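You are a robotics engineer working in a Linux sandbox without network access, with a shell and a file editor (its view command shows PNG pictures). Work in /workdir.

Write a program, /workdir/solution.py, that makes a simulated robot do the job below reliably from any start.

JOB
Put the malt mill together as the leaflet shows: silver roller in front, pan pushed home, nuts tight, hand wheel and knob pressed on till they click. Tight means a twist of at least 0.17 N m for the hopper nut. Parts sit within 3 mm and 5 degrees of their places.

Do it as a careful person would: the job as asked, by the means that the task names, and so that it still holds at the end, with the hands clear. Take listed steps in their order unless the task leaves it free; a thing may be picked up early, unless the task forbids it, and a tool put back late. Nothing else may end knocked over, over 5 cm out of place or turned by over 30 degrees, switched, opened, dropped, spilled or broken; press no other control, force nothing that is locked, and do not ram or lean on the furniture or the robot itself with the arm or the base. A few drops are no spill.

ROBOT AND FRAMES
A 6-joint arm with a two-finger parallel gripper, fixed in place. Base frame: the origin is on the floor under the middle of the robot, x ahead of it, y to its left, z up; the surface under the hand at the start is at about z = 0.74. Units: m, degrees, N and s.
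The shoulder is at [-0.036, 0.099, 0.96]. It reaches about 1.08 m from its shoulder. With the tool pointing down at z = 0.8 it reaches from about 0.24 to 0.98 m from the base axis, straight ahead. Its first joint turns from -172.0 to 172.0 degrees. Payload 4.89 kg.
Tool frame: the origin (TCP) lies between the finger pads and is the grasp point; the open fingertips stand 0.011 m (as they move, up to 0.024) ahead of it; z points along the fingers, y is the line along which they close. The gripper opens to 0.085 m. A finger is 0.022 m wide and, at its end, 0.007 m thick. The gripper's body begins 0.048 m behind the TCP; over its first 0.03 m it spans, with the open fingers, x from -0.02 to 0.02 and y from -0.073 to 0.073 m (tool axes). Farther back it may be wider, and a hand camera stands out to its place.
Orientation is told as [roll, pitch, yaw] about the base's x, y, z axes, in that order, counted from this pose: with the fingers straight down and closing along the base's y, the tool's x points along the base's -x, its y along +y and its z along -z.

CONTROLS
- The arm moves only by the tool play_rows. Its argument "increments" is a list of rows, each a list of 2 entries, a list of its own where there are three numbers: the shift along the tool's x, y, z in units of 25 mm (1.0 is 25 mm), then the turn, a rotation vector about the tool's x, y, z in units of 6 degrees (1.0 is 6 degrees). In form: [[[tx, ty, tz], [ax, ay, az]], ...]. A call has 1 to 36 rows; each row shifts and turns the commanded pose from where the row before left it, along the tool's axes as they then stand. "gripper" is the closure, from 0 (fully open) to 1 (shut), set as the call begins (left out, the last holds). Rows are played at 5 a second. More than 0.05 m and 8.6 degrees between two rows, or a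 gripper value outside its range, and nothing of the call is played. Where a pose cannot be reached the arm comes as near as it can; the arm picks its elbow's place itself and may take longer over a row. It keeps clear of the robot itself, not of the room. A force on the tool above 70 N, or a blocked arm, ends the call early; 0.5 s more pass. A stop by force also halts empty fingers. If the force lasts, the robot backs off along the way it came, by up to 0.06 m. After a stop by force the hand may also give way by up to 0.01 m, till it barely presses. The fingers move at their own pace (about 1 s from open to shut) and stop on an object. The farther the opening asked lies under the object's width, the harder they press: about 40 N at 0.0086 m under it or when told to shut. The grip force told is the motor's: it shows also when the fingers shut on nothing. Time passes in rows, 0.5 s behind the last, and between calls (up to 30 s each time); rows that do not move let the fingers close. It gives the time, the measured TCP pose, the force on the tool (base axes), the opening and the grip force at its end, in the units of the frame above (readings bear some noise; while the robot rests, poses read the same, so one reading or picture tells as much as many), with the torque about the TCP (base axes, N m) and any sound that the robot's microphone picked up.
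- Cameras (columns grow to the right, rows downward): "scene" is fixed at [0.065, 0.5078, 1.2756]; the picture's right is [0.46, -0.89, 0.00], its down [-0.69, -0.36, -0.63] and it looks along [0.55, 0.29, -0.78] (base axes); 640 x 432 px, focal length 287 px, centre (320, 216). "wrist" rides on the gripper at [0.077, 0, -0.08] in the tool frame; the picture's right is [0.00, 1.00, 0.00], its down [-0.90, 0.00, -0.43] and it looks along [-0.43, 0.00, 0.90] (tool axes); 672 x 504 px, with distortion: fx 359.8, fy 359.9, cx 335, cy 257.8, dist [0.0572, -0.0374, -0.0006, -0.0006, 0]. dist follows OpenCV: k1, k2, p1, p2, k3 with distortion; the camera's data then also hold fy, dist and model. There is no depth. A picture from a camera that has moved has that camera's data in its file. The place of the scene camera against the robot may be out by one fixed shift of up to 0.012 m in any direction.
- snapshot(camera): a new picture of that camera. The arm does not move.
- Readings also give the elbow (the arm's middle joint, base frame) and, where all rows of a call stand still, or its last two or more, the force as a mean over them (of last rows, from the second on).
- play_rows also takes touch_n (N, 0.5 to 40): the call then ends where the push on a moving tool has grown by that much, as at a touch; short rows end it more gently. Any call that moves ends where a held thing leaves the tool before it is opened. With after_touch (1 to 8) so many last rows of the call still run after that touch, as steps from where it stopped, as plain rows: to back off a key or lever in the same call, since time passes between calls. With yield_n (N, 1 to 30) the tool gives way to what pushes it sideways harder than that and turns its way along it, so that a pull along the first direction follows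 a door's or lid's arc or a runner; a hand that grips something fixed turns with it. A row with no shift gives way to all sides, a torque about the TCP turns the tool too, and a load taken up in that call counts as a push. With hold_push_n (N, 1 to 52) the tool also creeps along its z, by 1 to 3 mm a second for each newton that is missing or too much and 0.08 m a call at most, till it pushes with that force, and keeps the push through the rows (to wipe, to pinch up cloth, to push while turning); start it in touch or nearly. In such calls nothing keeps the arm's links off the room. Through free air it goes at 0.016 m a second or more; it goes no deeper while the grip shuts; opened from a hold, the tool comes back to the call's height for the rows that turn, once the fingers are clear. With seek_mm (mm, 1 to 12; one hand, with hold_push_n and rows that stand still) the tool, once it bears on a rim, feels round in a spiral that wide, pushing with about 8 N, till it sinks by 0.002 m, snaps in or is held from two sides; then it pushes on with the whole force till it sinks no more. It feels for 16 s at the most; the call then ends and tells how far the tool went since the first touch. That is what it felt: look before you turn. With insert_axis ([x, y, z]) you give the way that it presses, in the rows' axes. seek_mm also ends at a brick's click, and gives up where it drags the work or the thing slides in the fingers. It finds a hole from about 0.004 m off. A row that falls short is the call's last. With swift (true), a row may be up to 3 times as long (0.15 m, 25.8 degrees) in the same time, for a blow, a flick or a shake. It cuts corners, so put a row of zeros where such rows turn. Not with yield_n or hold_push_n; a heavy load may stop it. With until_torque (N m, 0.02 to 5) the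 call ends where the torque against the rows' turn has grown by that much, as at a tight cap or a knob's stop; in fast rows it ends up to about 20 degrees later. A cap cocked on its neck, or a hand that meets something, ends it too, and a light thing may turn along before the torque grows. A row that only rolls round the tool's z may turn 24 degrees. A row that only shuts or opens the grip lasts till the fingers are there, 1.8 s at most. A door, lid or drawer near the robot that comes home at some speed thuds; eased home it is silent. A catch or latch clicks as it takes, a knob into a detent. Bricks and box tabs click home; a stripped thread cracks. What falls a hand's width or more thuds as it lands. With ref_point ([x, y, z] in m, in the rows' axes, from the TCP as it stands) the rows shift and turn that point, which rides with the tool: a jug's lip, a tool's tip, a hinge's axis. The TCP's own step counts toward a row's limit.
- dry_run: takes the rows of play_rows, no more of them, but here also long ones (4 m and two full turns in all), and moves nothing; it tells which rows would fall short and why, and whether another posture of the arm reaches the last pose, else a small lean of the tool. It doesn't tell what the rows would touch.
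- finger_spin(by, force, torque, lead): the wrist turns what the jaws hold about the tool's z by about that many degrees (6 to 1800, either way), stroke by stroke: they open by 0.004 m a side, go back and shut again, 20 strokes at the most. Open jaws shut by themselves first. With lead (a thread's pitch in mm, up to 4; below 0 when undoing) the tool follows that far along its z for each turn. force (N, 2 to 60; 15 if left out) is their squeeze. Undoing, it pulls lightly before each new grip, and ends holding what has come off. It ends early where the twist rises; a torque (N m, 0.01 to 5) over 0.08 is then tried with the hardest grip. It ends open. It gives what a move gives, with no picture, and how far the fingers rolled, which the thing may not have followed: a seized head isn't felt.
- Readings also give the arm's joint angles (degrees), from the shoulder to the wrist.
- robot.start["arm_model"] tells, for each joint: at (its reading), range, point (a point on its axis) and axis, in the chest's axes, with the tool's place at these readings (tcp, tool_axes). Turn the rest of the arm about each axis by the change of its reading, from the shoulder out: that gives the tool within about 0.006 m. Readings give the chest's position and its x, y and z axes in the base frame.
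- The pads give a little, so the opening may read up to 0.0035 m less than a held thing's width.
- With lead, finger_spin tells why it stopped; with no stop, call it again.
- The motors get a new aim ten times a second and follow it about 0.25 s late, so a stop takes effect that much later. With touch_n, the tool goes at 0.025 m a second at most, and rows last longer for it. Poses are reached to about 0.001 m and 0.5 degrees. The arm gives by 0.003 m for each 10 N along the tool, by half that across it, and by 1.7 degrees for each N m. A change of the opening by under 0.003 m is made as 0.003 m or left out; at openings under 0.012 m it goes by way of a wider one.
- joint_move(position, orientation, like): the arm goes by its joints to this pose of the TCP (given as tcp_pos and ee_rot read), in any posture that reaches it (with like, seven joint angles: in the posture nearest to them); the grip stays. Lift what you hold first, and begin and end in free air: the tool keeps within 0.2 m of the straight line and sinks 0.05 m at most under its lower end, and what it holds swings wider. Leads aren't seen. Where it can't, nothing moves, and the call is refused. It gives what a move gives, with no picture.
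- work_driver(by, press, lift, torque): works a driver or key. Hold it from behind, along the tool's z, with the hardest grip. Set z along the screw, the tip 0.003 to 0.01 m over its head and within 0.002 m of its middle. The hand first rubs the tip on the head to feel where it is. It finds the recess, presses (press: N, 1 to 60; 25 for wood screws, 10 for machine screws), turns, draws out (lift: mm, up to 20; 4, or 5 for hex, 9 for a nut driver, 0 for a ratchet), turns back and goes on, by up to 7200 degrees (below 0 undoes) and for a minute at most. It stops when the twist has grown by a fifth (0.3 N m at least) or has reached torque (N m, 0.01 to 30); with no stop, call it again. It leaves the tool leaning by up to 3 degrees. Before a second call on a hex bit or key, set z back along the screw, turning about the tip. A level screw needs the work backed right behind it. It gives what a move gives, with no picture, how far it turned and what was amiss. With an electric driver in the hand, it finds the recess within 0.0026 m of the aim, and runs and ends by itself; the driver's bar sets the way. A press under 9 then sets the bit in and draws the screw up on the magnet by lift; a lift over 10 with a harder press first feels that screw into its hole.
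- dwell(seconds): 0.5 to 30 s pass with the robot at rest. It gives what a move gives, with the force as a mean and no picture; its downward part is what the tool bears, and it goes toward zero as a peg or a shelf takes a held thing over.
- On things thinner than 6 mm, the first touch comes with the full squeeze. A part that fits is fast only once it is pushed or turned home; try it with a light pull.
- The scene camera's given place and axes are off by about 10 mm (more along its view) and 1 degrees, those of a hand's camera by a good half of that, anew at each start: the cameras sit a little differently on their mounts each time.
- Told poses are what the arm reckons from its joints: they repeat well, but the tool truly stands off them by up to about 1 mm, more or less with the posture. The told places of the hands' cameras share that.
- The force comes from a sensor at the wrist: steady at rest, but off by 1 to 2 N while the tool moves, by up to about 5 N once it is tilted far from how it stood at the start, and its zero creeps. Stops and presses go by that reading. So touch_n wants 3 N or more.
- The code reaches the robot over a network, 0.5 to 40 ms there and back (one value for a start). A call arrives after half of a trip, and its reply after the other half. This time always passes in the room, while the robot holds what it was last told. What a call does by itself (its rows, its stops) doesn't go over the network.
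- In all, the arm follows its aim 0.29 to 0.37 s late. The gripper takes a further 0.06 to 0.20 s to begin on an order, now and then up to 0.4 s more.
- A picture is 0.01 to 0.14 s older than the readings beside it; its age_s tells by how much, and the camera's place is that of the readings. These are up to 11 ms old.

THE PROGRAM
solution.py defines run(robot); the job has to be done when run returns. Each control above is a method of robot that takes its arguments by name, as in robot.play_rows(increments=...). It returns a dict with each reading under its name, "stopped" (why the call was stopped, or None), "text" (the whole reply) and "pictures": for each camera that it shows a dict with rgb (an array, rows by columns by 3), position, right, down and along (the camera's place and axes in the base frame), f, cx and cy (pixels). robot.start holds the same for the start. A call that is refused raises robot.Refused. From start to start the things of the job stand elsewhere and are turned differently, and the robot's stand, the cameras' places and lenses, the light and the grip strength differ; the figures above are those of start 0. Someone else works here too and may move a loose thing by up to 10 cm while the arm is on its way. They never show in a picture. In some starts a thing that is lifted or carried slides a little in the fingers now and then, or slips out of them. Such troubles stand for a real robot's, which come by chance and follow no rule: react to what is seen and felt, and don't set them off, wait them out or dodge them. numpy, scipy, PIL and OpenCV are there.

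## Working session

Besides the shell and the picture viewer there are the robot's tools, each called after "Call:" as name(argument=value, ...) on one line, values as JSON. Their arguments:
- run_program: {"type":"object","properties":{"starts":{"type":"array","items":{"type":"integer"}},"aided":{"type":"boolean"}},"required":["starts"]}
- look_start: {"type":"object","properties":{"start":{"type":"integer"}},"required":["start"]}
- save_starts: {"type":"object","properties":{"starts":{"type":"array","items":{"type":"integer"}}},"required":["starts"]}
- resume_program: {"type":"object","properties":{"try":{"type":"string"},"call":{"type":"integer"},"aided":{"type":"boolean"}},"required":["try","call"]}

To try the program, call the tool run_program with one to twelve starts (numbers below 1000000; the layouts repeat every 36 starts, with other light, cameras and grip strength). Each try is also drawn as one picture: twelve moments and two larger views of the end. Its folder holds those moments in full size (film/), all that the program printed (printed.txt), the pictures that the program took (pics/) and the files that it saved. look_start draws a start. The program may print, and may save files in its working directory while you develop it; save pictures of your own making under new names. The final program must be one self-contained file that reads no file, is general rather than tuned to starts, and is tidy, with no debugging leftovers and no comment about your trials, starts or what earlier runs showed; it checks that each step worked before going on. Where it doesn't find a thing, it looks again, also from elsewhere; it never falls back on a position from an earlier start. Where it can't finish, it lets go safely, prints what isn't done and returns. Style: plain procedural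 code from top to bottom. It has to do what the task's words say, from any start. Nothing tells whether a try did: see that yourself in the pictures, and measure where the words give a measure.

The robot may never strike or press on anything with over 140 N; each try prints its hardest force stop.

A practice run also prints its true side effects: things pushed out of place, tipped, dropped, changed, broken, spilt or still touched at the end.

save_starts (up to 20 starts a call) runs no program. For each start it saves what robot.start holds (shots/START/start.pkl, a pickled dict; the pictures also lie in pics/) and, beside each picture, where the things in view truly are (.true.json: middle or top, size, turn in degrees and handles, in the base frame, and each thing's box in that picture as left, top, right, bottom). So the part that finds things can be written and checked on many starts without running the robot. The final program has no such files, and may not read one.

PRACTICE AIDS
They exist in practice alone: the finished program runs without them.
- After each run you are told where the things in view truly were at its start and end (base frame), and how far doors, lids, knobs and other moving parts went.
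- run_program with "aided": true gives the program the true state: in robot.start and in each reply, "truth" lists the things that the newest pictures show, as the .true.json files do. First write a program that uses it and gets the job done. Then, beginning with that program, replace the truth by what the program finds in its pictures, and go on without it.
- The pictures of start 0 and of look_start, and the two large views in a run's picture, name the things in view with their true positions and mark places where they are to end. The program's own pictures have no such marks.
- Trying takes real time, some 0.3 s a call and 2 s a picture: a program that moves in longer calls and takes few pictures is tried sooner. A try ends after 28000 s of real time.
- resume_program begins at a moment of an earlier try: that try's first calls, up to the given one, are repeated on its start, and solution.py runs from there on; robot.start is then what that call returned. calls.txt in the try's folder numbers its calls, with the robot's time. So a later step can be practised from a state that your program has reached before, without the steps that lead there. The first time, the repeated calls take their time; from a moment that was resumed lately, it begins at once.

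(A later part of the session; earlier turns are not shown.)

Call:
run_program(starts=[706677,291208,89628,387458,850885,120954,52052,725050,620862,437530,197141,519390])

```text
start 706677: the program ran to its end; ended at 1214 s after 602 calls; force stops 0; side effects: none; picture: runs/058_start706677/film.png
truly, at the start (base frame, m): mill frame middle [0.549, 0.483, 0.808], turned -7.0 degrees; grist pan middle [0.305, 0.519, 0.761], turned -39.0 degrees; drive roller middle [0.72, 0.305, 0.762], turned -135.0 degrees; idle roller middle [0.761, 0.379, 0.762], turned -135.0 degrees; bearing keeper middle [0.592, 0.318, 0.755], turned 136.0 degrees; bearing keeper middle [0.473, 0.293, 0.755], turned -163.0 degrees; malt hopper middle [0.445, 0.67, 0.777], turned 20.0 degrees; finger guard middle [0.199, 0.625, 0.751], turned 46.0 degrees; hopper lid middle [0.12, 0.766, 0.753], turned 63.0 degrees; hopper nut middle [0.366, 0.42, 0.752], turned 59.0 degrees; hopper nut middle [0.433, 0.387, 0.752], turned 144.0 degrees; hand wheel middle [0.722, 0.161, 0.76], turned 37.0 degrees; roller knob middle [0.279, 0.718, 0.753], turned 150.0 degrees
truly, at the end (base frame, m): mill frame middle [0.539, 0.504, 0.808], turned -45.0 degrees; grist pan middle [0.529, 0.493, 0.773], turned -45.0 degrees; drive roller middle [0.535, 0.485, 0.825], turned 45.0 degrees; idle roller middle [0.543, 0.523, 0.825], turned -135.0 degrees; bearing keeper middle [0.493, 0.549, 0.846], turned 135.0 degrees; bearing keeper middle [0.584, 0.46, 0.846], turned 135.0 degrees; malt hopper middle [0.539, 0.503, 0.898], turned -45.0 degrees; hopper lid middle [0.538, 0.503, 0.942], turned -45.0 degrees; hopper nut middle [0.494, 0.549, 0.877], turned -64.0 degrees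; hopper nut middle [0.584, 0.459, 0.877], turned -145.0 degrees; hand wheel middle [0.601, 0.419, 0.825], turned -135.0 degrees; roller knob middle [0.482, 0.584, 0.825], turned 45.0 degrees
Attempt 1 with the black roller: the black roller slipped out of the fingers.
Attempt 1 with the knob: the arm was stopped on its way: stopped in row 18: the held thing left the tool; the commanded pose is now the measured one.
The mill is assembled.

start 291208: the program ran to its end; ended at 1292 s after 644 calls; force stops 0; side effects: none; picture: runs/058_start291208/film.png
truly, at the start (base frame, m): mill frame middle [0.458, 0.715, 0.808], turned -131.0 degrees; grist pan middle [0.252, 0.676, 0.761], turned -53.0 degrees; drive roller middle [0.519, 0.44, 0.762], turned -163.0 degrees; idle roller middle [0.59, 0.486, 0.762], turned -163.0 degrees; bearing keeper middle [0.374, 0.544, 0.755], turned 139.0 degrees; bearing keeper middle [0.448, 0.356, 0.755], turned 88.0 degrees; malt hopper middle [0.339, 0.881, 0.777], turned 147.0 degrees; finger guard middle [0.125, 0.691, 0.751], turned -32.0 degrees; hopper lid middle [0.061, 0.789, 0.753], turned -57.0 degrees; hopper nut middle [0.331, 0.611, 0.752], turned -31.0 degrees; hopper nut middle [0.353, 0.39, 0.752], turned -108.0 degrees; hand wheel middle [0.558, 0.253, 0.76], turned 126.0 degrees; roller knob middle [0.198, 0.758, 0.753], turned 157.0 degrees
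truly, at the end (base frame, m): mill frame middle [0.459, 0.656, 0.808], turned -46.0 degrees; grist pan middle [0.447, 0.646, 0.773], turned -46.0 degrees; drive roller middle [0.454, 0.637, 0.825], turned 44.0 degrees; idle roller middle [0.463, 0.675, 0.825], turned -136.0 degrees; bearing keeper middle [0.503, 0.611, 0.846], turned 134.0 degrees; bearing keeper middle [0.414, 0.702, 0.846], turned -46.0 degrees; malt hopper middle [0.459, 0.656, 0.898], turned 134.0 degrees; hopper lid middle [0.459, 0.656, 0.942], turned -47.0 degrees; hopper nut middle [0.414, 0.702, 0.877], turned -161.0 degrees; hopper nut middle [0.503, 0.61, 0.877], turned -43.0 degrees; hand wheel middle [0.519, 0.57, 0.825], turned 45.0 degrees; roller knob middle [0.403, 0.737, 0.825], turned -136.0 degrees; roller rest middle [0.555, 0.463, 0.745], turned -73.0 degrees
Attempt 1 with the keeper: the arm was stopped on its way: stopped in row 4: the held thing left the tool; the commanded pose is now the measured one.
Attempt 1 with the keeper: the keeper is not between the fingers.
Attempt 1 with the hand wheel: the arm was stopped on its way: stopped in row 12: the held thing left the tool; the commanded pose is now the measured one.
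The mill is assembled.

start 89628: the program ran to its end; ended at 1044 s after 518 calls; force stops 0; side effects: none; picture: runs/058_start89628/film.png
truly, at the start (base frame, m): mill frame middle [0.56, 0.56, 0.808], turned -45.0 degrees; grist pan middle [0.321, 0.594, 0.761], turned 150.0 degrees; drive roller middle [0.709, 0.386, 0.762], turned -146.0 degrees; idle roller middle [0.763, 0.452, 0.762], turned -146.0 degrees; bearing keeper middle [0.506, 0.397, 0.755], turned -54.0 degrees; bearing keeper middle [0.565, 0.341, 0.755], turned -18.0 degrees; malt hopper middle [0.481, 0.77, 0.777], turned 54.0 degrees; finger guard middle [0.221, 0.65, 0.751], turned -136.0 degrees; hopper lid middle [0.149, 0.785, 0.753], turned 136.0 degrees; hopper nut middle [0.412, 0.53, 0.752], turned -136.0 degrees; hopper nut middle [0.461, 0.45, 0.752], turned -146.0 degrees; hand wheel middle [0.665, 0.247, 0.76], turned 8.0 degrees; roller knob middle [0.3, 0.697, 0.753], turned -1.0 degrees
truly, at the end (base frame, m): mill frame middle [0.56, 0.56, 0.808], turned -45.0 degrees; grist pan middle [0.55, 0.548, 0.773], turned -45.0 degrees; drive roller middle [0.556, 0.541, 0.825], turned 45.0 degrees; idle roller middle [0.564, 0.578, 0.825], turned -135.0 degrees; bearing keeper middle [0.605, 0.514, 0.846], turned -45.0 degrees; bearing keeper middle [0.514, 0.605, 0.846], turned -45.0 degrees; malt hopper middle [0.56, 0.56, 0.898], turned 135.0 degrees; hopper lid middle [0.56, 0.56, 0.942], turned 135.0 degrees; hopper nut middle [0.515, 0.605, 0.877], turned 102.0 degrees; hopper nut middle [0.605, 0.514, 0.877], turned -78.0 degrees; hand wheel middle [0.622, 0.474, 0.825], turned 48.0 degrees; roller knob middle [0.503, 0.64, 0.825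], turned -135.0 degrees
The mill is assembled.

start 387458: the program ran to its end; ended at 1169 s after 571 calls; force stops 0; side effects: none; picture: runs/058_start387458/film.png
truly, at the start (base frame, m): mill frame middle [0.547, 0.56, 0.808], turned -137.0 degrees; grist pan middle [0.287, 0.569, 0.761], turned -44.0 degrees; drive roller middle [0.733, 0.329, 0.762], turned -109.0 degrees; idle roller middle [0.738, 0.414, 0.762], turned -109.0 degrees; bearing keeper middle [0.542, 0.353, 0.755], turned 62.0 degrees; bearing keeper middle [0.443, 0.374, 0.755], turned -66.0 degrees; malt hopper middle [0.385, 0.721, 0.777], turned 104.0 degrees; finger guard middle [0.207, 0.855, 0.751], turned 76.0 degrees; hopper lid middle [0.092, 0.737, 0.753], turned -121.0 degrees; hopper nut middle [0.328, 0.456, 0.752], turned 93.0 degrees; hopper nut middle [0.387, 0.56, 0.752], turned 134.0 degrees; hand wheel middle [0.617, 0.204, 0.76], turned 135.0 degrees; roller knob middle [0.212, 0.631, 0.753], turned 120.0 degrees
truly, at the end (base frame, m): mill frame middle [0.527, 0.521, 0.808], turned -42.0 degrees; grist pan middle [0.518, 0.51, 0.773], turned -42.0 degrees; drive roller middle [0.524, 0.502, 0.825], turned 48.0 degrees; idle roller middle [0.53, 0.54, 0.825], turned -132.0 degrees; bearing keeper middle [0.48, 0.565, 0.846], turned 138.0 degrees; bearing keeper middle [0.575, 0.478, 0.846], turned -42.0 degrees; malt hopper middle [0.527, 0.522, 0.898], turned 138.0 degrees; hopper lid middle [0.527, 0.521, 0.942], turned 138.0 degrees; hopper nut middle [0.575, 0.479, 0.877], turned 158.0 degrees; hopper nut middle [0.48, 0.564, 0.877], turned 10.0 degrees; hand wheel middle [0.594, 0.44, 0.825], turned -133.0 degrees; roller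 knob middle [0.466, 0.598, 0.825], turned 48.0 degrees
Attempt 1 with the guard: the arm was stopped on its way: stopped in row 24: the held thing left the tool; the commanded pose is now the measured one.
Attempt 1 with the lid: the arm was stopped on its way: stopped in row 10: the held thing left the tool; the commanded pose is now the measured one.
The mill is assembled.

start 850885: the program ran to its end; ended at 1124 s after 556 calls; force stops 0; side effects: none; picture: runs/058_start850885/film.png
truly, at the start (base frame, m): mill frame middle [0.579, 0.592, 0.808], turned 0.0 degrees; grist pan middle [0.36, 0.634, 0.761], turned -57.0 degrees; drive roller middle [0.728, 0.404, 0.762], turned -157.0 degrees; idle roller middle [0.793, 0.457, 0.762], turned -157.0 degrees; bearing keeper middle [0.506, 0.364, 0.755], turned 105.0 degrees; bearing keeper middle [0.752, 0.204, 0.755], turned 78.0 degrees; malt hopper middle [0.454, 0.93, 0.777], turned 172.0 degrees; finger guard middle [0.218, 0.74, 0.751], turned 62.0 degrees; hopper lid middle [0.309, 0.846, 0.753], turned -54.0 degrees; hopper nut middle [0.452, 0.518, 0.752], turned -10.0 degrees; hopper nut middle [0.379, 0.446, 0.752], turned 137.0 degrees; hand wheel middle [0.679, 0.282, 0.76], turned 162.0 degrees; roller knob middle [0.376, 0.795, 0.753], turned 162.0 degrees
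truly, at the end (base frame, m): mill frame middle [0.578, 0.551, 0.808], turned -43.0 degrees; grist pan middle [0.567, 0.541, 0.773], turned -43.0 degrees; drive roller middle [0.574, 0.532, 0.825], turned 47.0 degrees; idle roller middle [0.582, 0.571, 0.825], turned -133.0 degrees; bearing keeper middle [0.531, 0.595, 0.846], turned 137.0 degrees; bearing keeper middle [0.625, 0.508, 0.846], turned 137.0 degrees; malt hopper middle [0.578, 0.552, 0.898], turned 137.0 degrees; hopper lid middle [0.578, 0.552, 0.942], turned -43.0 degrees; hopper nut middle [0.625, 0.508, 0.877], turned 55.0 degrees; hopper nut middle [0.531, 0.595, 0.877], turned 20.0 degrees; hand wheel middle [0.643, 0.468, 0.825], turned 48.0 degrees; roller knob middle [0.519, 0.63, 0.825], turned -134.0 degrees
The mill is assembled.

start 120954: the program ran to its end; ended at 1114 s after 560 calls; force stops 0; side effects: none; picture: runs/058_start120954/film.png
truly, at the start (base frame, m): mill frame middle [0.405, -0.606, 0.808], turned -156.0 degrees; grist pan middle [0.416, -0.362, 0.761], turned -135.0 degrees; drive roller middle [0.208, -0.818, 0.762], turned 147.0 degrees; idle roller middle [0.29, -0.843, 0.762], turned 147.0 degrees; bearing keeper middle [0.101, -0.648, 0.755], turned 34.0 degrees; bearing keeper middle [0.26, -0.694, 0.755], turned -128.0 degrees; malt hopper middle [0.678, -0.636, 0.777], turned 99.0 degrees; finger guard middle [0.538, -0.455, 0.751], turned -164.0 degrees; hopper lid middle [0.592, -0.212, 0.753], turned 95.0 degrees; hopper nut middle [0.281, -0.418, 0.752], turned 62.0 degrees; hopper nut middle [0.227, -0.465, 0.752], turned -73.0 degrees; hand wheel middle [0.035, -0.731, 0.76], turned 38.0 degrees; roller knob middle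 [0.676, -0.28, 0.753], turned 12.0 degrees
truly, at the end (base frame, m): mill frame middle [0.405, -0.606, 0.808], turned -156.0 degrees; grist pan middle [0.4, -0.591, 0.773], turned -156.0 degrees; drive roller middle [0.389, -0.595, 0.825], turned -66.0 degrees; idle roller middle [0.422, -0.616, 0.825], turned 114.0 degrees; bearing keeper middle [0.463, -0.58, 0.846], turned 24.0 degrees; bearing keeper middle [0.347, -0.632, 0.846], turned -156.0 degrees; malt hopper middle [0.405, -0.605, 0.898], turned 24.0 degrees; hopper lid middle [0.405, -0.605, 0.942], turned 24.0 degrees; hopper nut middle [0.463, -0.579, 0.877], turned -38.0 degrees; hopper nut middle [0.347, -0.632, 0.877], turned 9.0 degrees; hand wheel middle [0.303, -0.633, 0.825], turned -64.0 degrees; roller knob middle [0.501, -0.581, 0.825], turned -66.0 degrees
Attempt 1 with the lid: the lid is not between the fingers.
The mill is assembled.

start 52052: the program ran to its end; ended at 1108 s after 531 calls; force stops 0; side effects: none; picture: runs/058_start52052/film.png
truly, at the start (base frame, m): mill frame middle [0.603, 0.59, 0.808], turned -52.0 degrees; grist pan middle [0.323, 0.591, 0.761], turned -166.0 degrees; drive roller middle [0.752, 0.357, 0.762], turned -116.0 degrees; idle roller middle [0.766, 0.441, 0.762], turned -116.0 degrees; bearing keeper middle [0.46, 0.546, 0.755], turned -49.0 degrees; bearing keeper middle [0.735, 0.226, 0.755], turned -21.0 degrees; malt hopper middle [0.476, 0.907, 0.777], turned -148.0 degrees; finger guard middle [0.466, 0.698, 0.751], turned -145.0 degrees; hopper lid middle [0.236, 0.872, 0.753], turned -109.0 degrees; hopper nut middle [0.395, 0.663, 0.752], turned 113.0 degrees; hopper nut middle [0.557, 0.454,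 0.752], turned -111.0 degrees; hand wheel middle [0.618, 0.242, 0.76], turned -114.0 degrees; roller knob middle [0.348, 0.729, 0.753], turned 137.0 degrees
truly, at the end (base frame, m): mill frame middle [0.603, 0.57, 0.808], turned -44.0 degrees; grist pan middle [0.592, 0.559, 0.773], turned -44.0 degrees; drive roller middle [0.599, 0.551, 0.825], turned 46.0 degrees; idle roller middle [0.607, 0.589, 0.825], turned -134.0 degrees; bearing keeper middle [0.556, 0.613, 0.846], turned -44.0 degrees; bearing keeper middle [0.65, 0.525, 0.846], turned -44.0 degrees; malt hopper middle [0.603, 0.57, 0.898], turned 136.0 degrees; hopper lid middle [0.603, 0.569, 0.942], turned 136.0 degrees; hopper nut middle [0.557, 0.614, 0.877], turned -10.0 degrees; hopper nut middle [0.649, 0.525, 0.877], turned -40.0 degrees; hand wheel middle [0.667, 0.486, 0.825], turned 47.0 degrees; roller knob middle [0.544, 0.649, 0.825], turned -134.0 degrees
The mill is assembled.

start 725050: the program ran to its end; ended at 1057 s after 537 calls; force stops 0; side effects: none; picture: runs/058_start725050/film.png
truly, at the start (base frame, m): mill frame middle [0.607, 0.517, 0.808], turned -118.0 degrees; grist pan middle [0.346, 0.572, 0.761], turned -47.0 degrees; drive roller middle [0.787, 0.367, 0.762], turned -141.0 degrees; idle roller middle [0.836, 0.436, 0.762], turned -141.0 degrees; bearing keeper middle [0.476, 0.346, 0.755], turned -140.0 degrees; bearing keeper middle [0.644, 0.306, 0.755], turned -16.0 degrees; malt hopper middle [0.471, 0.709, 0.777], turned 89.0 degrees; finger guard middle [0.244, 0.623, 0.751], turned 167.0 degrees; hopper lid middle [0.165, 0.901, 0.753], turned -52.0 degrees; hopper nut middle [0.416, 0.474, 0.752], turned -82.0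 degrees; hopper nut middle [0.448, 0.414, 0.752], turned 88.0 degrees; hand wheel middle [0.744, 0.236, 0.76], turned 112.0 degrees; roller knob middle [0.307, 0.804, 0.753], turned 168.0 degrees
truly, at the end (base frame, m): mill frame middle [0.568, 0.476, 0.808], turned -47.0 degrees; grist pan middle [0.557, 0.466, 0.773], turned -47.0 degrees; drive roller middle [0.563, 0.458, 0.825], turned 43.0 degrees; idle roller middle [0.573, 0.495, 0.825], turned -137.0 degrees; bearing keeper middle [0.612, 0.43, 0.846], turned -47.0 degrees; bearing keeper middle [0.525, 0.523, 0.846], turned -47.0 degrees; malt hopper middle [0.568, 0.476, 0.898], turned 133.0 degrees; hopper lid middle [0.568, 0.475, 0.942], turned -47.0 degrees; hopper nut middle [0.524, 0.523, 0.877], turned 163.0 degrees; hopper nut middle [0.612, 0.43, 0.877], turned 152.0 degrees; hand wheel middle [0.627, 0.389, 0.825], turned -137.0 degrees; roller knob middle [0.513, 0.558, 0.825], turned -137.0 degrees
The mill is assembled.

start 620862: the program ran to its end; ended at 988 s after 535 calls; force stops 0; side effects: none; picture: runs/058_start620862/film.png
truly, at the start (base frame, m): mill frame middle [0.376, 0.587, 0.808], turned 82.0 degrees; grist pan middle [0.155, 0.535, 0.761], turned -55.0 degrees; drive roller middle [0.556, 0.303, 0.762], turned -135.0 degrees; idle roller middle [0.597, 0.377, 0.762], turned -135.0 degrees; bearing keeper middle [0.489, 0.474, 0.755], turned -38.0 degrees; bearing keeper middle [0.371, 0.35, 0.755], turned -36.0 degrees; malt hopper middle [0.229, 0.765, 0.777], turned 175.0 degrees; finger guard middle [0.096, 0.63, 0.751], turned -33.0 degrees; hopper lid middle [-0.059, 0.781, 0.753], turned -156.0 degrees; hopper nut middle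 [0.212, 0.409, 0.752], turned 101.0 degrees; hopper nut middle [0.288, 0.472, 0.752], turned 159.0 degrees; hand wheel middle [0.49, 0.224, 0.76], turned 87.0 degrees; roller knob middle [0.109, 0.883, 0.753], turned 100.0 degrees
truly, at the end (base frame, m): mill frame middle [0.376, 0.587, 0.808], turned -28.0 degrees; grist pan middle [0.368, 0.574, 0.773], turned -28.0 degrees; drive roller middle [0.378, 0.568, 0.825], turned 62.0 degrees; idle roller middle [0.374, 0.606, 0.825], turned -118.0 degrees; bearing keeper middle [0.433, 0.557, 0.846], turned -28.0 degrees; bearing keeper middle [0.319, 0.618, 0.846], turned -28.0 degrees; malt hopper middle [0.376, 0.587, 0.898], turned 152.0 degrees; hopper lid middle [0.376, 0.586, 0.942], turned 153.0 degrees; hopper nut middle [0.319, 0.617, 0.877], turned -17.0 degrees; hopper nut middle [0.432, 0.557, 0.877], turned -135.0 degrees; hand wheel middle [0.46, 0.524, 0.825], turned -121.0 degrees; roller knob middle [0.298, 0.647, 0.825], turned -118.0 degrees
The mill is assembled.

start 437530: the program ran to its end; ended at 1223 s after 584 calls; force stops 0; side effects: none; picture: runs/058_start437530/film.png
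truly, at the start (base frame, m): mill frame middle [0.549, 0.566, 0.808], turned -36.0 degrees; grist pan middle [0.424, 0.656, 0.761], turned -32.0 degrees; drive roller middle [0.747, 0.436, 0.762], turned -130.0 degrees; idle roller middle [0.781, 0.514, 0.762], turned -130.0 degrees; bearing keeper middle [0.461, 0.379, 0.755], turned 158.0 degrees; bearing keeper middle [0.619, 0.196, 0.755], turned -169.0 degrees; malt hopper middle [0.571, 0.789, 0.777], turned -22.0 degrees; finger guard middle [0.413, 0.918, 0.751], turned 30.0 degrees; hopper lid middle [0.217, 0.801, 0.753], turned 156.0 degrees; hopper nut middle [0.385, 0.549, 0.752], turned 123.0 degrees; hopper nut middle [0.356, 0.506, 0.752], turned 128.0 degrees; hand wheel middle [0.648, 0.295, 0.76], turned -54.0 degrees; roller knob middle [0.354, 0.755, 0.753], turned 124.0 degrees
truly, at the end (base frame, m): mill frame middle [0.549, 0.566, 0.808], turned -36.0 degrees; grist pan middle [0.54, 0.554, 0.773], turned -36.0 degrees; drive roller middle [0.548, 0.547, 0.825], turned 54.0 degrees; idle roller middle [0.55, 0.586, 0.825], turned -126.0 degrees; bearing keeper middle [0.498, 0.604, 0.846], turned 144.0 degrees; bearing keeper middle [0.6, 0.529, 0.846], turned -36.0 degrees; malt hopper middle [0.549, 0.566, 0.898], turned -36.0 degrees; hopper lid middle [0.548, 0.566, 0.942], turned 144.0 degrees; hopper nut middle [0.497, 0.604, 0.877], turned 6.0 degrees; hopper nut middle [0.601, 0.529, 0.877], turned -169.0 degrees; hand wheel middle [0.624, 0.492, 0.825], turned 55.0 degrees; roller knob middle [0.48, 0.636, 0.825], turned -126.0 degrees
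Attempt 1 with the guard: the arm was stopped on its way: stopped in row 11: the held thing left the tool; the commanded pose is now the measured one.
The mill is assembled.

start 197141: the program ran to its end; ended at 1005 s after 521 calls; force stops 0; side effects: none; picture: runs/058_start197141/film.png
truly, at the start (base frame, m): mill frame middle [0.391, 0.636, 0.808], turned 37.0 degrees; grist pan middle [0.241, 0.73, 0.761], turned -168.0 degrees; drive roller middle [0.551, 0.43, 0.762], turned -146.0 degrees; idle roller middle [0.606, 0.494, 0.762], turned -146.0 degrees; bearing keeper middle [0.464, 0.387, 0.755], turned 140.0 degrees; bearing keeper middle [0.398, 0.338, 0.755], turned 59.0 degrees; malt hopper middle [0.366, 0.829, 0.777], turned 46.0 degrees; finger guard middle [0.2, 0.849, 0.751], turned -40.0 degrees; hopper lid middle [0.024, 0.846, 0.753], turned 165.0 degrees; hopper nut middle [0.316, 0.512, 0.752], turned 111.0 degrees; hopper nut middle [0.404, 0.434, 0.752], turned -44.0 degrees; hand wheel middle [0.524, 0.303, 0.76], turned 61.0 degrees; roller knob middle [0.307, 0.929, 0.753], turned -102.0 degrees; roller rest middle [0.578, 0.462, 0.745], turned -56.0 degrees
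truly, at the end (base frame, m): mill frame middle [0.391, 0.617, 0.808], turned -28.0 degrees; grist pan middle [0.385, 0.603, 0.773], turned -28.0 degrees; drive roller middle [0.392, 0.597, 0.825], turned 62.0 degrees; idle roller middle [0.389, 0.636, 0.825], turned -118.0 degrees; bearing keeper middle [0.448, 0.587, 0.846], turned 152.0 degrees; bearing keeper middle [0.334, 0.646, 0.846], turned 152.0 degrees; malt hopper middle [0.391, 0.618, 0.898], turned -28.0 degrees; hopper lid middle [0.391, 0.618, 0.942], turned 153.0 degrees; hopper nut middle [0.334, 0.647, 0.877], turned 7.0 degrees; hopper nut middle [0.448, 0.587, 0.877], turned 45.0 degrees; hand wheel middle [0.475, 0.553, 0.825], turned -118.0 degrees; roller knob middle [0.312, 0.676, 0.825], turned 62.0 degrees
The mill is assembled.

start 519390: the program ran to its end; ended at 1320 s after 605 calls; force stops 0; side effects: none; picture: runs/058_start519390/film.png
truly, at the start (base frame, m): mill frame middle [0.543, 0.479, 0.808], turned 143.0 degrees; grist pan middle [0.393, 0.595, 0.761], turned -111.0 degrees; drive roller middle [0.727, 0.366, 0.762], turned -129.0 degrees; idle roller middle [0.761, 0.444, 0.762], turned -129.0 degrees; bearing keeper middle [0.635, 0.579, 0.755], turned 10.0 degrees; bearing keeper middle [0.665, 0.303, 0.755], turned 133.0 degrees; malt hopper middle [0.502, 0.775, 0.777], turned -12.0 degrees; finger guard middle [0.216, 0.662, 0.751], turned 114.0 degrees; hopper lid middle [0.287, 0.915, 0.753], turned -137.0 degrees; hopper nut middle [0.349, 0.52, 0.752], turned -143.0 degrees; hopper nut middle [0.369, 0.415, 0.752], turned 71.0 degrees; hand wheel middle [0.64, 0.172, 0.76], turned -55.0 degrees; roller knob middle [0.267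, 0.783, 0.753], turned -169.0 degrees
truly, at the end (base frame, m): mill frame middle [0.544, 0.48, 0.808], turned -46.0 degrees; grist pan middle [0.533, 0.469, 0.773], turned -46.0 degrees; drive roller middle [0.539, 0.461, 0.825], turned 44.0 degrees; idle roller middle [0.548, 0.498, 0.825], turned -136.0 degrees; bearing keeper middle [0.588, 0.434, 0.846], turned -46.0 degrees; bearing keeper middle [0.5, 0.525, 0.846], turned 134.0 degrees; malt hopper middle [0.544, 0.48, 0.898], turned -46.0 degrees; hopper lid middle [0.544, 0.48, 0.942], turned 134.0 degrees; hopper nut middle [0.588, 0.434, 0.877], turned -82.0 degrees; hopper nut middle [0.499, 0.525, 0.877], turned -48.0 degrees; hand wheel middle [0.605, 0.394, 0.825], turned -139.0 degrees; roller knob middle [0.488, 0.561, 0.825], turned -136.0 degrees
Attempt 1 with the keeper: the keeper is not between the fingers.
Attempt 1 with the hopper: the arm was stopped on its way: stopped in row 15: the held thing left the tool; the commanded pose is now the measured one.
Attempt 1 with the lid: the lid is not between the fingers.
The mill is assembled.
```

```bash
cd /workdir && ls runs/058_start706677 && ls runs/058_start706677/film | head -20 && sed -n '1,6p;290,312p' runs/058_start706677/calls.txt | cut -c1-260; cat runs/058_start706677/printed.txt
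```

```text
calls.txt
film
film.png
pics
printed.txt
solution.py
00_0s.png
01_43s.png
02_91s.png
03_114s.png
04_170s.png
05_266s.png
06_408s.png
07_571s.png
08_784s.png
09_920s.png
10_1074s.png
11_1214s.png
1 1.1 s play_rows
2 4.1 s play_rows
3 4.2 s snapshot
4 6.9 s play_rows
5 6.9 s snapshot
6 9.4 s play_rows
290 637.7 s play_rows
291 639.8 s play_rows
292 641.6 s play_rows
293 643.4 s play_rows
294 645.2 s play_rows
295 647.2 s play_rows
296 649.1 s play_rows
297 650.9 s play_rows
298 652.7 s play_rows
299 654.7 s play_rows
300 656.5 s play_rows
301 658.6 s play_rows
302 660.4 s play_rows
303 662.4 s play_rows
304 664.4 s play_rows
305 666.5 s play_rows
306 668.5 s play_rows
307 670.5 s play_rows
308 672.5 s play_rows
309 674.5 s play_rows
310 676.4 s play_rows
311 678.2 s play_rows
312 680.0 s play_rows
Attempt 1 with the black roller: the black roller slipped out of the fingers.
Attempt 1 with the knob: the arm was stopped on its way: stopped in row 18: the held thing left the tool; the commanded pose is now the measured one.
The mill is assembled.
```

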